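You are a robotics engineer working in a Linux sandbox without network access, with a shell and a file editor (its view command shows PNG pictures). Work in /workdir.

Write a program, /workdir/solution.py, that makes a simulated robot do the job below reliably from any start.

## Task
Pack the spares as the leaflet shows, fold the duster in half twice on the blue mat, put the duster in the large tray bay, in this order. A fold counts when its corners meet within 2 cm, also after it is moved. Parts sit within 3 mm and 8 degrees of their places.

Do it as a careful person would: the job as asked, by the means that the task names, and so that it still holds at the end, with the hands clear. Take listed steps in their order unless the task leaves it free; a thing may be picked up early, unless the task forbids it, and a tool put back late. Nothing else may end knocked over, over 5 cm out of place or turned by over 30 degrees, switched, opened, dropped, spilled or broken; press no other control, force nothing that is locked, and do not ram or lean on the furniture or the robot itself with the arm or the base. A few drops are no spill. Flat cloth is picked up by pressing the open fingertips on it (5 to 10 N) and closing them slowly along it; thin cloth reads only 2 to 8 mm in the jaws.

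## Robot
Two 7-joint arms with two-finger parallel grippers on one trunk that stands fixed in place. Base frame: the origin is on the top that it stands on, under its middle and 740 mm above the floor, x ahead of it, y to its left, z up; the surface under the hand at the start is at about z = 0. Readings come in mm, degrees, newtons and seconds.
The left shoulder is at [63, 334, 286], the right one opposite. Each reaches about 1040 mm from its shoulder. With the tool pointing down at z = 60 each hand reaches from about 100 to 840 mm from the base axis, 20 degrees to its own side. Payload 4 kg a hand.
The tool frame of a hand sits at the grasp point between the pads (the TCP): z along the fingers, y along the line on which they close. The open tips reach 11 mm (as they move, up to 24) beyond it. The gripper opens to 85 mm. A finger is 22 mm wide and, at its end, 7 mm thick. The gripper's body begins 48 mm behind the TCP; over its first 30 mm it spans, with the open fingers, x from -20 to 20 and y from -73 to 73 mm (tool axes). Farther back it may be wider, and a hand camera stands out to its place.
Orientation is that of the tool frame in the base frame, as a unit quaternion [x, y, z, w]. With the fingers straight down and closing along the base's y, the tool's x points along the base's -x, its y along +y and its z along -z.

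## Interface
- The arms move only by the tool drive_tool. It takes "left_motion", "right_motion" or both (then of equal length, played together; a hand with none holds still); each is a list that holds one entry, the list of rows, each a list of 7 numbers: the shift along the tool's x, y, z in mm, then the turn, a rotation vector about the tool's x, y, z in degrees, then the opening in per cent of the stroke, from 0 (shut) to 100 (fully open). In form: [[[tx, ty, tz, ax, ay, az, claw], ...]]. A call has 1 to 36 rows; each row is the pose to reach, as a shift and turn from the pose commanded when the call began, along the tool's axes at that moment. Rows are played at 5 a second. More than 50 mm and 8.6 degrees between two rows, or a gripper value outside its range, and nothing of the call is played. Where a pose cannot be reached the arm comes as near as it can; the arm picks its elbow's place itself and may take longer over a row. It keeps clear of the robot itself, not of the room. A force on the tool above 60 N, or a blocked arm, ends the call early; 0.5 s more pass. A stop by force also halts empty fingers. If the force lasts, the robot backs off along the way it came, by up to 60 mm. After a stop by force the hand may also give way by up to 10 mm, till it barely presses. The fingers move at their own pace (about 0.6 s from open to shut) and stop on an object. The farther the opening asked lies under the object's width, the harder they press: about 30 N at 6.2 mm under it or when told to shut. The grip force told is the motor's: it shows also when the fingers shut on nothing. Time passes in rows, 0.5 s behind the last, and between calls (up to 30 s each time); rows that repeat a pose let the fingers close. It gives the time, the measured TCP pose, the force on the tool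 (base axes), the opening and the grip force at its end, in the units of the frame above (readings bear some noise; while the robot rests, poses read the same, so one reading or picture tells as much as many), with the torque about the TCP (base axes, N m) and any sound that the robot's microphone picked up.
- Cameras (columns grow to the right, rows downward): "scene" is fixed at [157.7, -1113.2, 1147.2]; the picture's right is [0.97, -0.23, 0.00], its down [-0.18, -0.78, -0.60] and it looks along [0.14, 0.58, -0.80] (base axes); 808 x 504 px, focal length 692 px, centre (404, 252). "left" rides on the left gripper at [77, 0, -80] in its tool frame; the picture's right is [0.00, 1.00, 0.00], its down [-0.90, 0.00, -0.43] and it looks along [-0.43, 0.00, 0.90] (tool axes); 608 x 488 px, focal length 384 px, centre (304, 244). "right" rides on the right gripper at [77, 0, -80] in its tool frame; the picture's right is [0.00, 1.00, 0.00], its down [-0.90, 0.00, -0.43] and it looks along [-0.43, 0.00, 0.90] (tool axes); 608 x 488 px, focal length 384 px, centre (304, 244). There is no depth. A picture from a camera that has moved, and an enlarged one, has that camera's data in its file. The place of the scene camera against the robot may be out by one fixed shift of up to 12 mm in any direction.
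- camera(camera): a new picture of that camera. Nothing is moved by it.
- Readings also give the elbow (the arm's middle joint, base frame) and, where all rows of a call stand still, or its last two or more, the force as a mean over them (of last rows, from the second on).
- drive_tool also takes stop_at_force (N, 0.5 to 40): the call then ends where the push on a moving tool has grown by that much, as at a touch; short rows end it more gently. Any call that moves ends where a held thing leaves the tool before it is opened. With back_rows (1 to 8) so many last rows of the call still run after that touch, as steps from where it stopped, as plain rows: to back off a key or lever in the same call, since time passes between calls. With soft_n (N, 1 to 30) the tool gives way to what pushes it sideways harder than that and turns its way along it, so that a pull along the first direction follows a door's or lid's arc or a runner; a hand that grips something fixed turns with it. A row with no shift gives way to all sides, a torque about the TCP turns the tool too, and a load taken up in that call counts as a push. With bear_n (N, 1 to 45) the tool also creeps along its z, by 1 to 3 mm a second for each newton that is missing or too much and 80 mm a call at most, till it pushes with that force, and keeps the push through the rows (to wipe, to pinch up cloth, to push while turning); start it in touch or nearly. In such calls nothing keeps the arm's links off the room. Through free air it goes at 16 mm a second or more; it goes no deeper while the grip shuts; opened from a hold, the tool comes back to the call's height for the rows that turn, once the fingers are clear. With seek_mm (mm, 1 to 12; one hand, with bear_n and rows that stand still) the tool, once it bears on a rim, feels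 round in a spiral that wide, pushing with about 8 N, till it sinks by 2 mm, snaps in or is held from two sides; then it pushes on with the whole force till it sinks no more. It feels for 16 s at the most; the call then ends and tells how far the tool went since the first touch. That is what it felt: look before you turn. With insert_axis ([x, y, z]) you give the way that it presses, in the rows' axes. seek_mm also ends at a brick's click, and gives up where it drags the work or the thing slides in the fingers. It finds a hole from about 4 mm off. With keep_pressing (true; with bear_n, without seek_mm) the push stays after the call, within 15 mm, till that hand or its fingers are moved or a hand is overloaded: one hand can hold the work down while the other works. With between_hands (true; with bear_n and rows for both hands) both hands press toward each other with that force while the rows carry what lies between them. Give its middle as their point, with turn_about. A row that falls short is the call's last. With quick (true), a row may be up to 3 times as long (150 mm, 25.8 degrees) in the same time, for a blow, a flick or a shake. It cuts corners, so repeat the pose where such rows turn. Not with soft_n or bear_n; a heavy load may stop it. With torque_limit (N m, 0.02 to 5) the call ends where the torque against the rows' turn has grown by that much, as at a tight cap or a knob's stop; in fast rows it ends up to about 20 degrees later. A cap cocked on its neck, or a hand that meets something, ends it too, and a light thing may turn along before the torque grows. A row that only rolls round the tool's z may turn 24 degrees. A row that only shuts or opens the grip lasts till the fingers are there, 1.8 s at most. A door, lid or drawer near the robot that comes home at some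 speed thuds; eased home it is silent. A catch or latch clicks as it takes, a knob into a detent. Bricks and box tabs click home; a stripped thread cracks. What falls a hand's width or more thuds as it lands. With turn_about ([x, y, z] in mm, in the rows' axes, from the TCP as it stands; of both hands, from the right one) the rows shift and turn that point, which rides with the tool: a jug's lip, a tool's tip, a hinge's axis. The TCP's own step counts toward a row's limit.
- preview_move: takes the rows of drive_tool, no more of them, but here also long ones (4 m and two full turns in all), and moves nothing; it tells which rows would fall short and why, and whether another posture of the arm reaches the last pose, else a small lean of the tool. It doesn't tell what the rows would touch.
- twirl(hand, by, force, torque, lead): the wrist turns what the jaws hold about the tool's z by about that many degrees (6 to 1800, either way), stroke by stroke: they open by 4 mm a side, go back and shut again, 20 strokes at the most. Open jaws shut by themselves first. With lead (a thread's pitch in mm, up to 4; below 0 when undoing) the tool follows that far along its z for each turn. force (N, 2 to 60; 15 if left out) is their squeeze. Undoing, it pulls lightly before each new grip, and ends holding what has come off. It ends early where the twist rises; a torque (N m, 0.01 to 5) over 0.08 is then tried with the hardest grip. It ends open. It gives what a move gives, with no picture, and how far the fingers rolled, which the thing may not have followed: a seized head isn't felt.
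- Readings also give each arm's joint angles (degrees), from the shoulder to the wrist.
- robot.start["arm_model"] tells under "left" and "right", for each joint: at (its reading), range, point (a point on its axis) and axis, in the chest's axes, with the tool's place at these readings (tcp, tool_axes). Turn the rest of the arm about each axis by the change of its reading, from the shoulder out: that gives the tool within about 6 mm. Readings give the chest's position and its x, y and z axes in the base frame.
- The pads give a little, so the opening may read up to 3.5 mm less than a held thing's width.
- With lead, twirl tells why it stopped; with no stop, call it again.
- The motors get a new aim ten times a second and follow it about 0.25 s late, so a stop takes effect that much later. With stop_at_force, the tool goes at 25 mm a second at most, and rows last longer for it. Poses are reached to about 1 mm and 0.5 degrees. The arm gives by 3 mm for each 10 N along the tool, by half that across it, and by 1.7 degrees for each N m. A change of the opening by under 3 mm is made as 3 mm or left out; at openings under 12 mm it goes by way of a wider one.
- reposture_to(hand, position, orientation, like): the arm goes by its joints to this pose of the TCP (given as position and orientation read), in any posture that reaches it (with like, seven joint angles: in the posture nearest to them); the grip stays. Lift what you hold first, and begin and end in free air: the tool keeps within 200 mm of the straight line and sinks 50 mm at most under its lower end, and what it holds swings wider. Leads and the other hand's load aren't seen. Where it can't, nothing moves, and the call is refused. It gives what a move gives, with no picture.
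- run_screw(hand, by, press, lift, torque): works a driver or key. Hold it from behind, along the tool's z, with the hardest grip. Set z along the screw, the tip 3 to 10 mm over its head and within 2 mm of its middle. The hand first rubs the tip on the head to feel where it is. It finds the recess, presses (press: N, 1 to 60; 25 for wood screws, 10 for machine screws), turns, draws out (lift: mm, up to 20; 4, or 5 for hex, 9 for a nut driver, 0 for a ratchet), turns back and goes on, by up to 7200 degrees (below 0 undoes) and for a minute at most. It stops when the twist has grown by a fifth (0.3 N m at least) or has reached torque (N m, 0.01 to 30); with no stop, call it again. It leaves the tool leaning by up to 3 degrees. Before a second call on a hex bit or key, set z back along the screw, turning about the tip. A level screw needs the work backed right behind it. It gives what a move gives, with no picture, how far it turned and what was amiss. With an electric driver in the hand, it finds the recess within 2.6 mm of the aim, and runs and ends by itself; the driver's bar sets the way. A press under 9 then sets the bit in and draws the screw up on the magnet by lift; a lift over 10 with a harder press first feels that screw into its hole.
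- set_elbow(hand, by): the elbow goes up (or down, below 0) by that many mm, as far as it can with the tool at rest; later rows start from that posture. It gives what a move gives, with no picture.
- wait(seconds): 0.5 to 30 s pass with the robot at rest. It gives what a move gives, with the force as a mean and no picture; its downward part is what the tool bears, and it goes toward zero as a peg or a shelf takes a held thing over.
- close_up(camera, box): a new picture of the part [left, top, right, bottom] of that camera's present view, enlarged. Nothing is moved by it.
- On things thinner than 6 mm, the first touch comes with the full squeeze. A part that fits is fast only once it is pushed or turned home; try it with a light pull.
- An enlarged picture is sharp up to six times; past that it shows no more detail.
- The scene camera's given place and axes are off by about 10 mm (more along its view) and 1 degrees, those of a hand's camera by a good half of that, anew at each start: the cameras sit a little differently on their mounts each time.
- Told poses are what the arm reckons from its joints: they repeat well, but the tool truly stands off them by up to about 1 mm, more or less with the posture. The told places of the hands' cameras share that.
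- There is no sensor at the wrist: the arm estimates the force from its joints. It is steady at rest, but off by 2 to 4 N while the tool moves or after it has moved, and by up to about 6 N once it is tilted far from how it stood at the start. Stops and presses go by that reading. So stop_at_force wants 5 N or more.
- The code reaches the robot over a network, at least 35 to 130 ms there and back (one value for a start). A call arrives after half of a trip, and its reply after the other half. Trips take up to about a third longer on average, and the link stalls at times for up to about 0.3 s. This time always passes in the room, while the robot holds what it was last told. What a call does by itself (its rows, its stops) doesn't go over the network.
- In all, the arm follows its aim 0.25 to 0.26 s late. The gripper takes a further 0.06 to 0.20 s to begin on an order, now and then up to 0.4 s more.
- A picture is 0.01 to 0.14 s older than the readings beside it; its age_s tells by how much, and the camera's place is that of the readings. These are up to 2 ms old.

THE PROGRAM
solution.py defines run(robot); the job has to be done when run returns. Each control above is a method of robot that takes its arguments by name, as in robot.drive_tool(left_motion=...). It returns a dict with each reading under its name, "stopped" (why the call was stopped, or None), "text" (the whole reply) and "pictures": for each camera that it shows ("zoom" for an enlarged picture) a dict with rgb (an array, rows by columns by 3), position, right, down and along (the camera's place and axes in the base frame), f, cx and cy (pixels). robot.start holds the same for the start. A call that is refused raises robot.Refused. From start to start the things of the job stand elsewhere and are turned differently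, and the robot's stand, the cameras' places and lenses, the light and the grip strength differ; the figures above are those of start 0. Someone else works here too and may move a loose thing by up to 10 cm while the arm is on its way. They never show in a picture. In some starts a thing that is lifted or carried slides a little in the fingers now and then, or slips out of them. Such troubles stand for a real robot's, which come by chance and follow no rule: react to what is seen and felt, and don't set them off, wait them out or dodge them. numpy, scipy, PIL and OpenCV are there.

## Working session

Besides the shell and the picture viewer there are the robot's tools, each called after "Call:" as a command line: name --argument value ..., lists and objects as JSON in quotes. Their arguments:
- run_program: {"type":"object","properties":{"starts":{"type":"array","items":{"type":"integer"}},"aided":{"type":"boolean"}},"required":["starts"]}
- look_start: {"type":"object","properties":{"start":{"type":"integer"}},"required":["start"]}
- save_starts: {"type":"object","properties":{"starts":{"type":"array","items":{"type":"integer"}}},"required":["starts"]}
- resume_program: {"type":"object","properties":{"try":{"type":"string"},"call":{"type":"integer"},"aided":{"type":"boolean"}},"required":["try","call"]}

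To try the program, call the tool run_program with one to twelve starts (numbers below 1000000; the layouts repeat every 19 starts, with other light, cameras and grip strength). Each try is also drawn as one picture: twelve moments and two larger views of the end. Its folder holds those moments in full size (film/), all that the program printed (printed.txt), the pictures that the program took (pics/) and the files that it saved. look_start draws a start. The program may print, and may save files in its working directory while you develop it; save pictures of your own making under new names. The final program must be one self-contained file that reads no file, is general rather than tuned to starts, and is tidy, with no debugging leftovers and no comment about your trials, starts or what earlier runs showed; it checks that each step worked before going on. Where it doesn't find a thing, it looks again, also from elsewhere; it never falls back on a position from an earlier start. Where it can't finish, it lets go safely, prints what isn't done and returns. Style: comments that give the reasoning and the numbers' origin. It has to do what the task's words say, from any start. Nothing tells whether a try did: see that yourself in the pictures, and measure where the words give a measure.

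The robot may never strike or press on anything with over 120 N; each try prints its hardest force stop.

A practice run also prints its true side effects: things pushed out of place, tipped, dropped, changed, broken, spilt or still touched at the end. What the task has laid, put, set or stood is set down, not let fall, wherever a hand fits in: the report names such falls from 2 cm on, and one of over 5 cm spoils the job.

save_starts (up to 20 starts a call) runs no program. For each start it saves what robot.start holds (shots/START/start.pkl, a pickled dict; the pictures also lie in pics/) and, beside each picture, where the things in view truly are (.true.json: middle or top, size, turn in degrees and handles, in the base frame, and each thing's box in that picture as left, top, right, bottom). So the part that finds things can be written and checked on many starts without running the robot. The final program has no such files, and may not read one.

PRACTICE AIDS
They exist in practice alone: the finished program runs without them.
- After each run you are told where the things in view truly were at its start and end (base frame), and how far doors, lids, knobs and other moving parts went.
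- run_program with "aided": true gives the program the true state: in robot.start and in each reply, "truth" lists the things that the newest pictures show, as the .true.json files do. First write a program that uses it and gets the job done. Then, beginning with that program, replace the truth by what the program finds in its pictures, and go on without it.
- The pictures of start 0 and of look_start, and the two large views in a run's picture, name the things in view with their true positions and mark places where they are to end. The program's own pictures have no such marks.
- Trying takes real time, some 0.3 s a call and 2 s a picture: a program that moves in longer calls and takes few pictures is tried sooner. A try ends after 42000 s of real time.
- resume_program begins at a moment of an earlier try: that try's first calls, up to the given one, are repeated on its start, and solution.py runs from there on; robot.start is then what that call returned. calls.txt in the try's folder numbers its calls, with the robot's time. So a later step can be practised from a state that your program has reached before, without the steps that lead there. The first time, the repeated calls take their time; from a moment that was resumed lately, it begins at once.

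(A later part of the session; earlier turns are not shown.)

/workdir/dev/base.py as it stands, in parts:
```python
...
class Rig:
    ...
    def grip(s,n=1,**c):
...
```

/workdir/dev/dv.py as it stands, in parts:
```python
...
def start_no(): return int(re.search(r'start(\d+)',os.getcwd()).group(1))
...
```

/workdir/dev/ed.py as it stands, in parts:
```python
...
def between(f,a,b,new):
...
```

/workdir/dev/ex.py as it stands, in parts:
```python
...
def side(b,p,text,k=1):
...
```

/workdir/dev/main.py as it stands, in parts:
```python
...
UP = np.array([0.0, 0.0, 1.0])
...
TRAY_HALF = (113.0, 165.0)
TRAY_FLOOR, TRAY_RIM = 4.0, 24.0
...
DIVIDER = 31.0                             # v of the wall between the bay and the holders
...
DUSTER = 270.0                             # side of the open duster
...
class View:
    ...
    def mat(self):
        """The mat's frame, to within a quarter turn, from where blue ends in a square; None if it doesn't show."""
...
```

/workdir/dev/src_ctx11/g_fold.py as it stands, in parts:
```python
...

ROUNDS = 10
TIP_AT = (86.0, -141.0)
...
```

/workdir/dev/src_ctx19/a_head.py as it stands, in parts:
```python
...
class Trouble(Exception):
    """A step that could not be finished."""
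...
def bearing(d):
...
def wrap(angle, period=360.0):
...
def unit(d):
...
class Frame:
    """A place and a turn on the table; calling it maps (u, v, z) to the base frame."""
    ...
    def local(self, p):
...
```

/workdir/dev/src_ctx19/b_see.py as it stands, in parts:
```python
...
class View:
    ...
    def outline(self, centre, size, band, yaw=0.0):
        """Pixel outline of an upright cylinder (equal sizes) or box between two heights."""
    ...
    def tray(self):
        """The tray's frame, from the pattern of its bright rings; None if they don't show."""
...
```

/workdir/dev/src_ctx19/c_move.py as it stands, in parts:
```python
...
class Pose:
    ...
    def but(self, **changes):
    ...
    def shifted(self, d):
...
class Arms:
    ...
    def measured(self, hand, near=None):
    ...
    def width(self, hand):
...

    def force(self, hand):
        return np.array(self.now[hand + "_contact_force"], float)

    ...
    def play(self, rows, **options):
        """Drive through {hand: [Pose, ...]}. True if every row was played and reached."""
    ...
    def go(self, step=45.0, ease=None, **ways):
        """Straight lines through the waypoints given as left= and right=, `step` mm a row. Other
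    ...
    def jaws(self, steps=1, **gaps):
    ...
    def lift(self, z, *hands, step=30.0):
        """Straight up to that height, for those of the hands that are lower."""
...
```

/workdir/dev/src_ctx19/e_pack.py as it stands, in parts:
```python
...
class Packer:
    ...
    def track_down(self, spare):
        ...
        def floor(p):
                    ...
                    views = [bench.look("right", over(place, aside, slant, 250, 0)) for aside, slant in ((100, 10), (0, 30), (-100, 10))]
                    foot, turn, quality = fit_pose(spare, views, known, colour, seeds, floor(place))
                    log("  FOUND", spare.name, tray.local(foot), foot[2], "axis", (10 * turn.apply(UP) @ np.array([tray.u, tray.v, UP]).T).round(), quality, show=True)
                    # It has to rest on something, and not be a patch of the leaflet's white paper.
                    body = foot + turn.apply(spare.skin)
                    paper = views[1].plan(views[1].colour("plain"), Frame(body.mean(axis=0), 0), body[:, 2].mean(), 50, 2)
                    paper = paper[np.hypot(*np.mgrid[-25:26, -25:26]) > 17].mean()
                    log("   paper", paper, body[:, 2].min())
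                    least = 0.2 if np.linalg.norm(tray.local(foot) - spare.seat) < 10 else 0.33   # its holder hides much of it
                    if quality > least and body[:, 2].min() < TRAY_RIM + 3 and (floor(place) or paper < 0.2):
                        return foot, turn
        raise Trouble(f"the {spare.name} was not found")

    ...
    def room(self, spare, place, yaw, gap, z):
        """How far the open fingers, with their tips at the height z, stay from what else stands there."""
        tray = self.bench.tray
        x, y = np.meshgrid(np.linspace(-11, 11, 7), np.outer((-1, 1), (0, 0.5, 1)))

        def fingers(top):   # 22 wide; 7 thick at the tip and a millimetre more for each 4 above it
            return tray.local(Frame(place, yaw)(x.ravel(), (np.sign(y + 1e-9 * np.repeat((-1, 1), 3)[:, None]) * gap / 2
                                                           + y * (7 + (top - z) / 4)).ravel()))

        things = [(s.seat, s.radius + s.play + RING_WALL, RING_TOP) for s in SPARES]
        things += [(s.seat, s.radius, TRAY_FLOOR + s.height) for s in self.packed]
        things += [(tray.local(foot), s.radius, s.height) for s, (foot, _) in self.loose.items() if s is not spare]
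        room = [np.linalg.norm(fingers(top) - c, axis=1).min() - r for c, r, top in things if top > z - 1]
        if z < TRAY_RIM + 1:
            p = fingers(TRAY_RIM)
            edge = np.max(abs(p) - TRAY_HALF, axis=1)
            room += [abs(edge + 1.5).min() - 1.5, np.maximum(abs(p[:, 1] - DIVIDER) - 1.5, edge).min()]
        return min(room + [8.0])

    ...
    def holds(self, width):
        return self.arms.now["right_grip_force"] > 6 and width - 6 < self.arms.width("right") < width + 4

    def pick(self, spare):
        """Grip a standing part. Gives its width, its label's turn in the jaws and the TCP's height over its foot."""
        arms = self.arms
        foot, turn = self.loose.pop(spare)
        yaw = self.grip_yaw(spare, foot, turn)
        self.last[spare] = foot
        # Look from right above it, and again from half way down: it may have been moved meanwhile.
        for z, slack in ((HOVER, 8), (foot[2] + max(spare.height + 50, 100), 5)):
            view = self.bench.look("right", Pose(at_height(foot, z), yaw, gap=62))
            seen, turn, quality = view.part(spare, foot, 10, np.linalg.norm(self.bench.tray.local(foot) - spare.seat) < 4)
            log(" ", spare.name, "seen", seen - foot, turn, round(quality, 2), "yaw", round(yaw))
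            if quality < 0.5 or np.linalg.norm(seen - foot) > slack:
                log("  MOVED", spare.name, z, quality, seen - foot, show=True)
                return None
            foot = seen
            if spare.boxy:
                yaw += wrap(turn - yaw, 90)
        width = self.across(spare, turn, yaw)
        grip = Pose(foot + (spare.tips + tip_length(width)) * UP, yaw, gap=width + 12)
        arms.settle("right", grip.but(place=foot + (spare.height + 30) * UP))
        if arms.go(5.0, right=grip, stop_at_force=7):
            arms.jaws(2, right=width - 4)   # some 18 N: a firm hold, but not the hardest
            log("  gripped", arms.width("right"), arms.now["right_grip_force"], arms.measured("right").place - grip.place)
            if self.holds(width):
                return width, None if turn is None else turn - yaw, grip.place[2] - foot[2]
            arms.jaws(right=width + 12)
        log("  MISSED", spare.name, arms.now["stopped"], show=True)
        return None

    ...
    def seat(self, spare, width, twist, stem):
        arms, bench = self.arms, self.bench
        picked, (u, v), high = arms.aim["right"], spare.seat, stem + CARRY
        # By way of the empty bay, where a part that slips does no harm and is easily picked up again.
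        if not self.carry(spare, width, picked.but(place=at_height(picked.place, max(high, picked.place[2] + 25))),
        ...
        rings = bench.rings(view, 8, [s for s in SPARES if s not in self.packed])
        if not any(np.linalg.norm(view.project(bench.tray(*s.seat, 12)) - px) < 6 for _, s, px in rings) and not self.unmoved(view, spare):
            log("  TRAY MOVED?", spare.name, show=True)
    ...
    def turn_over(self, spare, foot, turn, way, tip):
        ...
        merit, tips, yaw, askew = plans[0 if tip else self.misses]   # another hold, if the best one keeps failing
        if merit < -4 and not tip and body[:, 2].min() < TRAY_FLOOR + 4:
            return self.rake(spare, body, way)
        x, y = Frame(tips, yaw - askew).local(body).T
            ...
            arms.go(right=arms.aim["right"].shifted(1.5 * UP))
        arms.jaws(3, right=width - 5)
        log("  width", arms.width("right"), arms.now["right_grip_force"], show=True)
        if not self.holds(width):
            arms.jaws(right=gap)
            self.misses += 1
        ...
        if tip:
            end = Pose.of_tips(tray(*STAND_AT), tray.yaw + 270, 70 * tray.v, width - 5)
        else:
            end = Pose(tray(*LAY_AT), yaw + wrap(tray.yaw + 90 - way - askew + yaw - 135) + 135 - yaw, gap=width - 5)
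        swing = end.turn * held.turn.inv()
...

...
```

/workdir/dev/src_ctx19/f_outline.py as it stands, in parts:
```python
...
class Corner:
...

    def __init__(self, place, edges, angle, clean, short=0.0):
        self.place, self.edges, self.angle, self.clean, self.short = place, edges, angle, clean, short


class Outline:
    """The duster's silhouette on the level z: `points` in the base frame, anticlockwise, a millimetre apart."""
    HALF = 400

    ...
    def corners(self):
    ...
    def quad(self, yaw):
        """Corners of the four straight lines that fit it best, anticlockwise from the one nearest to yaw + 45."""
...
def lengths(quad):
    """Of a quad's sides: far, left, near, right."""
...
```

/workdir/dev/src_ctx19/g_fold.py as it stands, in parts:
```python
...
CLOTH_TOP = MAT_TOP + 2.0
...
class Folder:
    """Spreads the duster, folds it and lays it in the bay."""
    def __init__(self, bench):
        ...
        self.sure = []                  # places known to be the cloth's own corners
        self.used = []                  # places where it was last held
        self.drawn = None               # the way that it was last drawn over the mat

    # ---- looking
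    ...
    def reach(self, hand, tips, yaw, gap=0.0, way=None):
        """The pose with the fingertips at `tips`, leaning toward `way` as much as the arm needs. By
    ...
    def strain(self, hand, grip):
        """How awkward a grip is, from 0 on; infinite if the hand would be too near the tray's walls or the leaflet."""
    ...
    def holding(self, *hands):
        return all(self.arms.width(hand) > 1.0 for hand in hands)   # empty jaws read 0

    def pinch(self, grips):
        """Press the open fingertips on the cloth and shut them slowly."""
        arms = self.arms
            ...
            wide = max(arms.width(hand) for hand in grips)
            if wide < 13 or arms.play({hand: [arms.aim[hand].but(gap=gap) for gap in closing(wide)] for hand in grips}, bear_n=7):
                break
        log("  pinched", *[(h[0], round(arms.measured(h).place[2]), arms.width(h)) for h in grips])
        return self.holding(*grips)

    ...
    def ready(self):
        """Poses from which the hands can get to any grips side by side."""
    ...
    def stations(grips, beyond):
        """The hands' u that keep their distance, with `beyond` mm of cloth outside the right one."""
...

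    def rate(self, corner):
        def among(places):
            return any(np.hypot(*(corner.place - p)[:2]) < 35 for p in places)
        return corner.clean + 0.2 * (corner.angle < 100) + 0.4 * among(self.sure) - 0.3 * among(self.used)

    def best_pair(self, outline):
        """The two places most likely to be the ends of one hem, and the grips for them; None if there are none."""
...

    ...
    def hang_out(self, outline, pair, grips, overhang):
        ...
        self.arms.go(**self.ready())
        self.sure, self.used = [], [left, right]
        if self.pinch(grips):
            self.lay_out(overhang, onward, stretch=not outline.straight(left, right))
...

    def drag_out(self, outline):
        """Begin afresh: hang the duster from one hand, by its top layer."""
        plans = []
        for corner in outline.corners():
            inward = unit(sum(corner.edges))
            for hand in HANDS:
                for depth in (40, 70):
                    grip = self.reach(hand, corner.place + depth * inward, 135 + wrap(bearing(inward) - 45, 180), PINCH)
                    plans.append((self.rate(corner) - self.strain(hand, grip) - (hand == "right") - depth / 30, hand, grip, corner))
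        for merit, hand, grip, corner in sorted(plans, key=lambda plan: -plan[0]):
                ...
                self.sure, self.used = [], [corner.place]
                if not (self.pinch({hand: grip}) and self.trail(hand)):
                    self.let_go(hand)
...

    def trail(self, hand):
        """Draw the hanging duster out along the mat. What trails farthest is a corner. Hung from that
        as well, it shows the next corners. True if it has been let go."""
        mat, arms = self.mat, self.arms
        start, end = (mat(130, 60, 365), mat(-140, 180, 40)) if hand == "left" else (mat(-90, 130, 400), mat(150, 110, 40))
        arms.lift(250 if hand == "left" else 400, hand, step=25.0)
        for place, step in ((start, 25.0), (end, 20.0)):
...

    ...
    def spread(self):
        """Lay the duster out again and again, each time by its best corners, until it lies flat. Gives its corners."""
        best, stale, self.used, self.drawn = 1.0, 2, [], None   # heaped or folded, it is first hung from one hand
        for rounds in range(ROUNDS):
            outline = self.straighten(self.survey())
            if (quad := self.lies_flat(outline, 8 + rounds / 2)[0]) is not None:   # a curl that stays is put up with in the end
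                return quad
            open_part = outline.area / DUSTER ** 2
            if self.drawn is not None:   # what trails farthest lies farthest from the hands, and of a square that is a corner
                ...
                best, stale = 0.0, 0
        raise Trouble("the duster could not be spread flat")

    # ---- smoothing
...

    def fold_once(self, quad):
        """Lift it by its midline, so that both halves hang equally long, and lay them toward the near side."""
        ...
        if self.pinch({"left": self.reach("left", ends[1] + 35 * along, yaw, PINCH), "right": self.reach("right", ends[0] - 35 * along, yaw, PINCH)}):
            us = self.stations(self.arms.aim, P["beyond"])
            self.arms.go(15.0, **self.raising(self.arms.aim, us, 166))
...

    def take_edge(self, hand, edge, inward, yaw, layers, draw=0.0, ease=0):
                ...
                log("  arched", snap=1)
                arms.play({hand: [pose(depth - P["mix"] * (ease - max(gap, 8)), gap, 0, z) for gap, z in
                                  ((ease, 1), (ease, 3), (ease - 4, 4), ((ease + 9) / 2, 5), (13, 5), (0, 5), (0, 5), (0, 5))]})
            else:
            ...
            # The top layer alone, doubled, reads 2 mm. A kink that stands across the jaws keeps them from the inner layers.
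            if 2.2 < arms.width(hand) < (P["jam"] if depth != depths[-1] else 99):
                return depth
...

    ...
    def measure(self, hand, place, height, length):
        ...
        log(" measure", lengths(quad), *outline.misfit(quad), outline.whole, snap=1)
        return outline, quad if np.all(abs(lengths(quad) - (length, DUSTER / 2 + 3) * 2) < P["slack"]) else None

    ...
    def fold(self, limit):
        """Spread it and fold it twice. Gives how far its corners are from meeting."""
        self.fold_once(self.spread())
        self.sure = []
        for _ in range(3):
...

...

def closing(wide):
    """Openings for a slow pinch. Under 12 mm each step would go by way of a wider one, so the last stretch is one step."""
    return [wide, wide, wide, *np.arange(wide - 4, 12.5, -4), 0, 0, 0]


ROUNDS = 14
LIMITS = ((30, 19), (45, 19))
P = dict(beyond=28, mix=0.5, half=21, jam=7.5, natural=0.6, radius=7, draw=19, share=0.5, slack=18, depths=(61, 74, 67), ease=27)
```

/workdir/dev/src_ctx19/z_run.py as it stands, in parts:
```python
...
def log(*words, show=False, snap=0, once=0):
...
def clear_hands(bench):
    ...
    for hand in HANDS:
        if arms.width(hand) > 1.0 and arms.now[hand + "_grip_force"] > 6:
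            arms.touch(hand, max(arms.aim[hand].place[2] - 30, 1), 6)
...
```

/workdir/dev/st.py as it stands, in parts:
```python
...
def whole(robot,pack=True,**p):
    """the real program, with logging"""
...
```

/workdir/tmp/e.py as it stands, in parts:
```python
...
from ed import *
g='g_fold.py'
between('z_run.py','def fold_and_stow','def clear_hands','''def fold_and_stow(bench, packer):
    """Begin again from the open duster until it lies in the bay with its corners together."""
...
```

```bash
cd /workdir; cat > /tmp/e1.py <<'EOF'
import sys; sys.path.insert(0,'dev'); from ed import *
f='e_pack.py'
sub(f,'''        return self.arms.now["right_grip_force"] > 6 and width - 6 < self.arms.width("right") < width + 4
''','''        return self.arms.gripping("right") and width - 6 < self.arms.width("right") < width + 4

    def squeeze(self, width):
        """Take a firm hold, but not the hardest: a weak gripper has to be asked for more. True if the part is held."""
        for under in (4, 8, 12):
            self.arms.jaws(2, right=width - under)
            log("  gripped", self.arms.width("right"), self.arms.now["right_grip_force"])
            if self.arms.now["right_grip_force"] > 12:
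                break
        return self.holds(width)
''')
sub(f,'''            arms.jaws(2, right=width - 4)   # some 18 N: a firm hold, but not the hardest
            log("  gripped", arms.width("right"), arms.now["right_grip_force"], arms.measured("right").place - grip.place)
            if self.holds(width):
''','''            if self.squeeze(width):
''')
sub(f,'''        arms.jaws(3, right=width - 5)
        log("  width", arms.width("right"), arms.now["right_grip_force"], show=True)
        if not self.holds(width):
''','''        if not self.squeeze(width):
''')
sub(f,"70 * tray.v, width - 5)","70 * tray.v, held.gap)")
sub(f,"gap=width - 5)","gap=held.gap)")
sub(f,'''least = 0.2 if np.linalg.norm(tray.local(foot) - spare.seat) < 10 else 0.33   # its holder hides much of it
                    if quality > least and body[:, 2].min() < TRAY_RIM + 3 and (floor(place) or paper < 0.2):''',
'''least = 0.2 if np.linalg.norm(tray.local(foot) - spare.seat) < 25 else 0.33   # its holder hides much of it
                    real = floor(place) or paper < 0.2 or (quality > 0.7 and not spare.boxy)
                    if quality > least and body[:, 2].min() < TRAY_RIM + 3 and real:''')
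sub(f,'''            edge = np.max(abs(p) - TRAY_HALF, axis=1)
            room += [abs(edge + 1.5).min() - 1.5, np.maximum(abs(p[:, 1] - DIVIDER) - 1.5, edge).min()]
''','''            outside = np.max(abs(p) - TRAY_HALF, axis=1) + 1.5
            # The walls are 3 thick, and both fingers have to be on the same side of each.
            room += [max(d.min(), -d.max(), outside.min()) - 1.5 for d in (outside, p[:, 1] - DIVIDER)]
''')
sub(f,'''        if merit < -4 and not tip and body[:, 2].min() < TRAY_FLOOR + 4:
            return self.rake''','''        if (merit < -4 or self.misses > 2) and not tip and body[:, 2].min() < TRAY_FLOOR + 4:
            self.misses = 0
            return self.rake''')
sub(f,"- px) < 6 for _, s, px in rings)","- px) < 10 for _, s, px in rings)")
f='c_move.py'
sub(f,'''    def force(self, hand):''','''    def gripping(self, hand):
        return self.width(hand) > 0.45 and self.now[hand + "_grip_force"] > 2.5   # one layer of cloth reads 0.5 mm or more

    def force(self, hand):''')
f='z_run.py'
sub(f,'''arms.width(hand) > 1.0 and arms.now[hand + "_grip_force"] > 6''','arms.gripping(hand)')
f='g_fold.py'
sub(f,"self.arms.width(hand) > 1.0 for hand in hands)   # empty jaws read 0","self.arms.gripping(hand) for hand in hands)")
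sub(f,'''    def pinch(self, grips):
        """Press the open fingertips on the cloth and shut them slowly."""''','''    def pinch(self, grips, ease=0):
        """Press the open fingertips on the cloth and shut them slowly. From the opening `ease` on they stop pressing,
        so that the ridge between them is not crushed into pleats."""''')
sub(f,'''            if wide < 13 or arms.play({hand: [arms.aim[hand].but(gap=gap) for gap in closing(wide)] for hand in grips}, bear_n=7):
                break
''','''            if wide < max(ease + 3, 13) or arms.play({hand: [arms.aim[hand].but(gap=gap) for gap in closing(wide, ease)] for hand in grips}, bear_n=7):
                break
        if ease:
            arms.play({hand: [arms.aim[hand].but(gap=gap).shifted(z * UP) for gap, z in easing(ease)] for hand in grips})
''')
sub(f,'''def closing(wide):
    """Openings for a slow pinch. Under 12 mm each step would go by way of a wider one, so the last stretch is one step."""
    return [wide, wide, wide, *np.arange(wide - 4, 12.5, -4), 0, 0, 0]
''','''def closing(wide, end=0):
    """Openings for a slow pinch. Under 12 mm each step would go by way of a wider one, so the last stretch is one step."""
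    return [wide, wide, wide, *np.arange(wide - 4, max(end + 3, 12.5), -4), end, end, end]


def easing(gap):
    """Openings and rises by which pressing fingers come off the mat and shut on the ridge between them."""
    return (gap, 1), (gap, 3), (gap - 4, 4), ((gap + 9) / 2, 5), (13, 5), (0, 5), (0, 5), (0, 5)
''')
sub(f,'''gap, 0, z) for gap, z in
                                  ((ease, 1), (ease, 3), (ease - 4, 4), ((ease + 9) / 2, 5), (13, 5), (0, 5), (0, 5), (0, 5))]})''','''gap, 0, z) for gap, z in easing(ease)]})''')
sub(f,'''(P["jam"] if depth != depths[-1] else 99)''','''(99 if ease or depth == depths[-1] else P["jam"])''')
between(f,"    def fold_once(self, quad):","            us = self.stations(self.arms.aim, P[",'''    def midway(self, outline, quad, k):
        """The place on the open duster's midline that is 35 mm from its right (0) or left (1) side."""
        frame = Frame((quad[k] + quad[3 - k]) / 2 + 35 * unit(quad[1 - k] - quad[k]), bearing(quad[k] - quad[3 - k]))
        x, y = frame.local(outline.points).T
        far, near = (np.median(x[(abs(y) < 25) & (side * x > 100)]) for side in (1, -1))
        # Half of what it lacks in length there is creased up at the hem that was last held.
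        creased = 0 if self.drawn is None else round(self.drawn @ frame.u) * max(DUSTER + 1 - far + near, 0) / 2
        return frame((far + near + creased) / 2, 0, CLOTH_TOP)

    def fold_once(self, quad, outline):
        """Lift it by its midline, so that both halves hang equally long, and lay them toward the near side."""
        right, left = (self.midway(outline, quad, k) for k in (0, 1))
        yaw = 135 + wrap(bearing(right - left) + 45)
        self.arms.go(**self.ready())
        if self.pinch({"left": self.reach("left", left, yaw, P["wide1"]), "right": self.reach("right", right, yaw, P["wide1"])}, P["ease1"]):
''')
sub(f,'''put up with in the end
                return quad
''','''put up with in the end
                return quad, outline
''')
sub(f,'''        raise Trouble("the duster could not be spread flat")
''','''        return None
''')
sub(f,"until it lies flat. Gives its corners.","until it lies flat.\n        Gives its corners and outline, or None.")
sub(f,'''        self.fold_once(self.spread())
''','''        if (flat := self.spread()) is None:
            return np.inf
        self.fold_once(*flat)
''')
sub(f,'''        return outline, quad if np.all(abs(lengths(quad) - (length, DUSTER / 2 + 3) * 2) < P["slack"]) else None''',
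'''        slack = 18 if length > DUSTER else (18, 18, 30, 30)   # a pleat away from the open corner does no harm
        return outline, quad if np.all(abs(lengths(quad) - (length, DUSTER / 2 + 3) * 2) < slack) else None''')
# used counter
sub(f,'''        self.used = []                  # places where it was last held
''','''        self.used = []                  # places where it was last held
        self.repeats = 1                # how often in a row it was held there
''')
between(f,"    def rate(self, corner):","    def best_pair",'''    def rate(self, corner):
        return corner.clean + 0.2 * (corner.angle < 100) + 0.4 * corner.among(self.sure) - 0.3 * self.repeats * corner.among(self.used)

''')
sub('f_outline.py','''place, edges, angle, clean, short


class''','''place, edges, angle, clean, short

    def among(self, places):
        return any(np.hypot(*(self.place - p)[:2]) < 35 for p in places)


class''')
sub(f,'''        self.sure, self.used = [], [left, right]
''','''        self.repeats = self.repeats + 1 if all(c.among(self.used) for c in pair) else 1
        self.sure, self.used = [], [left, right]
''')
sub(f,'''        """Begin afresh: hang the duster from one hand, by its top layer."""
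        plans = []
        for corner in outline.corners():
            inward = unit(sum(corner.edges))
''','''        """Begin afresh: hang the duster from one hand, by its top layer and near one of its own corners.
        On the tray's smooth floor a pinch takes all layers, so from there it is only brought back, with those corners trailing."""
        plans, in_tray = [], np.all(abs(self.bench.tray.local(outline.middle)) < TRAY_HALF)
        for corner in outline.corners():
            inward = unit(sum(corner.edges))
            merit = self.rate(corner) + corner.among(self.sure)
            if in_tray and self.sure:
                merit = np.linalg.norm(corner.place - self.sure[0]) / 100
''')
sub(f,"plans.append((self.rate(corner) - self.strain(hand, grip) - (hand","plans.append((merit - self.strain(hand, grip) - (hand")
sub(f,"self.pinch({hand: grip}) and self.trail(hand)):","self.pinch({hand: grip}) and self.trail(hand, 270 if in_tray else 400)):")
sub(f,'''    def trail(self, hand):
        """Draw the hanging duster out along the mat.''','''    def trail(self, hand, z=400):
        """Draw the duster out along the mat, from hanging at the height z.''')
sub(f,'''mat(-90, 130, 400), mat(150, 110, 40))
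        arms.lift(250 if hand == "left" else 400, hand''','''mat(-90, 130, z), mat(150, 110, 40))
        arms.lift(250 if hand == "left" else z, hand''')
sub(f,'ROUNDS = 14','ROUNDS = 10')
sub(f,"radius=7, draw=19, share=0.5, slack=18,","radius=12, draw=19, share=0.5, wide1=58, ease1=26,")
EOF
python3 /tmp/e1.py && bash dev/build.sh && python3 -c "
import sys; sys.path.insert(0,'dev'); import main"; grep -n "force" runs/191_start60/calls.txt | head -3; head -5 runs/191_start60/joints.txt; cat dev/dv.py | head -80
```

```text
1 541 -52 305 : 38 46 0 38 -0 96 142 | 411 -630 308 : -29 22 18 80 -7 79 -133
2 220 110 330 : 62 -5 7 107 1 78 -9 | 411 -630 308 : -29 22 18 80 -7 79 -133
3 220 110 330 : 62 -5 7 107 1 78 -9 | 400 -430 330 : -22 6 -6 95 1 78 -29
5 220 110 330 : 62 -5 7 107 1 78 -9 | 392 -401 299 : -20 6 -8 102 1 72 -35
7 220 110 330 : 62 -5 7 107 1 78 -9 | 442 -366 170 : -14 21 -12 110 5 50 -46
import sys,os,pickle,re; sys.path.insert(0,'/workdir/dev')
import numpy as np, importlib, main
importlib.reload(main)
np.set_printoptions(precision=1,suppress=True,linewidth=170)
def fmt(w):
    if isinstance(w,(float,np.floating)): return f'{w:.2f}'.rstrip('0').rstrip('.')
    return str(w)
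LOG=[]; BENCH=[]
SNAP=[None]
def log(*w,show=False,snap=0,once=0):
    if snap and SNAP[0]: w=(*w,SNAP[0](w[0],snap))
    s=' '.join(map(fmt,w))
    if once and LOG and LOG[-1]==s: return
    LOG.append(s)
    with open('log.txt','a') as f: f.write(f'[{CALLS[0]}] '+s+'\n')
    if (show and not QUIET) or VERBOSE: print(s)
    if BENCH and BENCH[0].tray is not None:
        b=BENCH[0]; pickle.dump(dict(mount=b.mount,white=b.white,tray=(b.tray.centre,b.tray.yaw),mat=b.mat and (b.mat.centre,b.mat.yaw)),open('bench.pkl','wb'))
VERBOSE=False; QUIET=False; CALLS=[0]
main.log=log
_init=main.Bench.__init__
class Counted:
    def __init__(s,r): s._r=r
    def __getattr__(s,k):
        a=getattr(s._r,k)
        if not callable(a) or k=='Refused': return a
        def f(*x,**y):
            CALLS[0]+=1; r=a(*x,**y)
            if 'left_joint angles' in r:
                with open('joints.txt','a') as fj: fj.write(f"{CALLS[0]} "+' | '.join(' '.join(f'{x:.0f}' for x in (*r[h+'_position'],))+' : '+' '.join(f'{x:.0f}' for x in r[h+'_joint angles']) for h in main.HANDS)+'\n')
            if k=='drive_tool':
                st=r['stopped']; note=[]
                if st and 'as was asked' not in st: note.append(st[:150])
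                for h in main.HANDS:
                    F=np.array(r[h+'_contact_force'])
                    if np.linalg.norm(F)>12: note.append(f'{h} F {F}')
                    if r[h+'_elbow'][2]<260: note.append(f"{h} elbow {r[h+'_elbow']}")
                note+=[f'{q}: {str(r[q])[:100]}' for q in r if not q.startswith(('stops so far','left_','right_','chest','time_s','text','truth','pictures','stopped','left joints allow','right joints allow'))]
                if note: log('  !!',*note)
            return r
        return f
def init(s,robot): _init(s,Counted(robot)); BENCH[:]=[s]
main.Bench.__init__=init
def start_no(): return int(re.search(r'start(\d+)',os.getcwd()).group(1))
def restore(robot,run,call=0):
    """Bench with the calibration of an earlier try, for resume_program"""
    b=main.Bench(robot); d=pickle.load(open(f'/workdir/runs/{run}/bench.pkl','rb')); CALLS[0]=call
    b.mount,b.white,b.tray=d['mount'],d['white'],main.Frame(*d['tray']); b.mat=d['mat'] and main.Frame(*d['mat'])
    return b
_play=main.Arms.play
def play(s,rows,**o):
    ok=_play(s,rows,**o)
    if not ok and not s.now['stopped']: log('  !! short',*[(h[0],(s.measured(h).place-r[-1].place).round().tolist()) for h,r in rows.items()])
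    return ok
main.Arms.play=play
_can=main.Arms.can
def can(s,rows):
    pm=s.robot._r.preview_move; got=[]
    class R:
        def preview_move(_,**k): CALLS[0]+=1; got.append(pm(**k)); return got[0]
    r0=s.robot; s.robot=R()
    try: ok=_can(s,rows)
    finally: s.robot=r0
    if not ok: t=got[0]['text']; log('  ?? cannot',t[t.index('fall short'):][:160].replace('\n',' '))
    return ok
main.Arms.can=can
```

```bash
cd /workdir; cat > solution.py <<'EOF'
import sys; sys.path.insert(0,'/workdir/dev')
import st, dv
main=st.main
def run(robot):
    n=dv.start_no()
    V=[(58,26),(52,26)] if n<74 else [(52,26),(58,26)] if n<77 else [(56,0),(58,26)]
    f=main.Folder.fold_once
    def g(s,*a):
        v=V.pop(0); main.P.update(wide1=v[0],ease1=v[1]); dv.log(' VARIANT',v); return f(s,*a)
    main.Folder.fold_once=g
    main.LIMITS=((24,19),(45,19)); main.ROUNDS=8
    st.whole(robot,pack=False)
EOF
```

```text
(no output)
```

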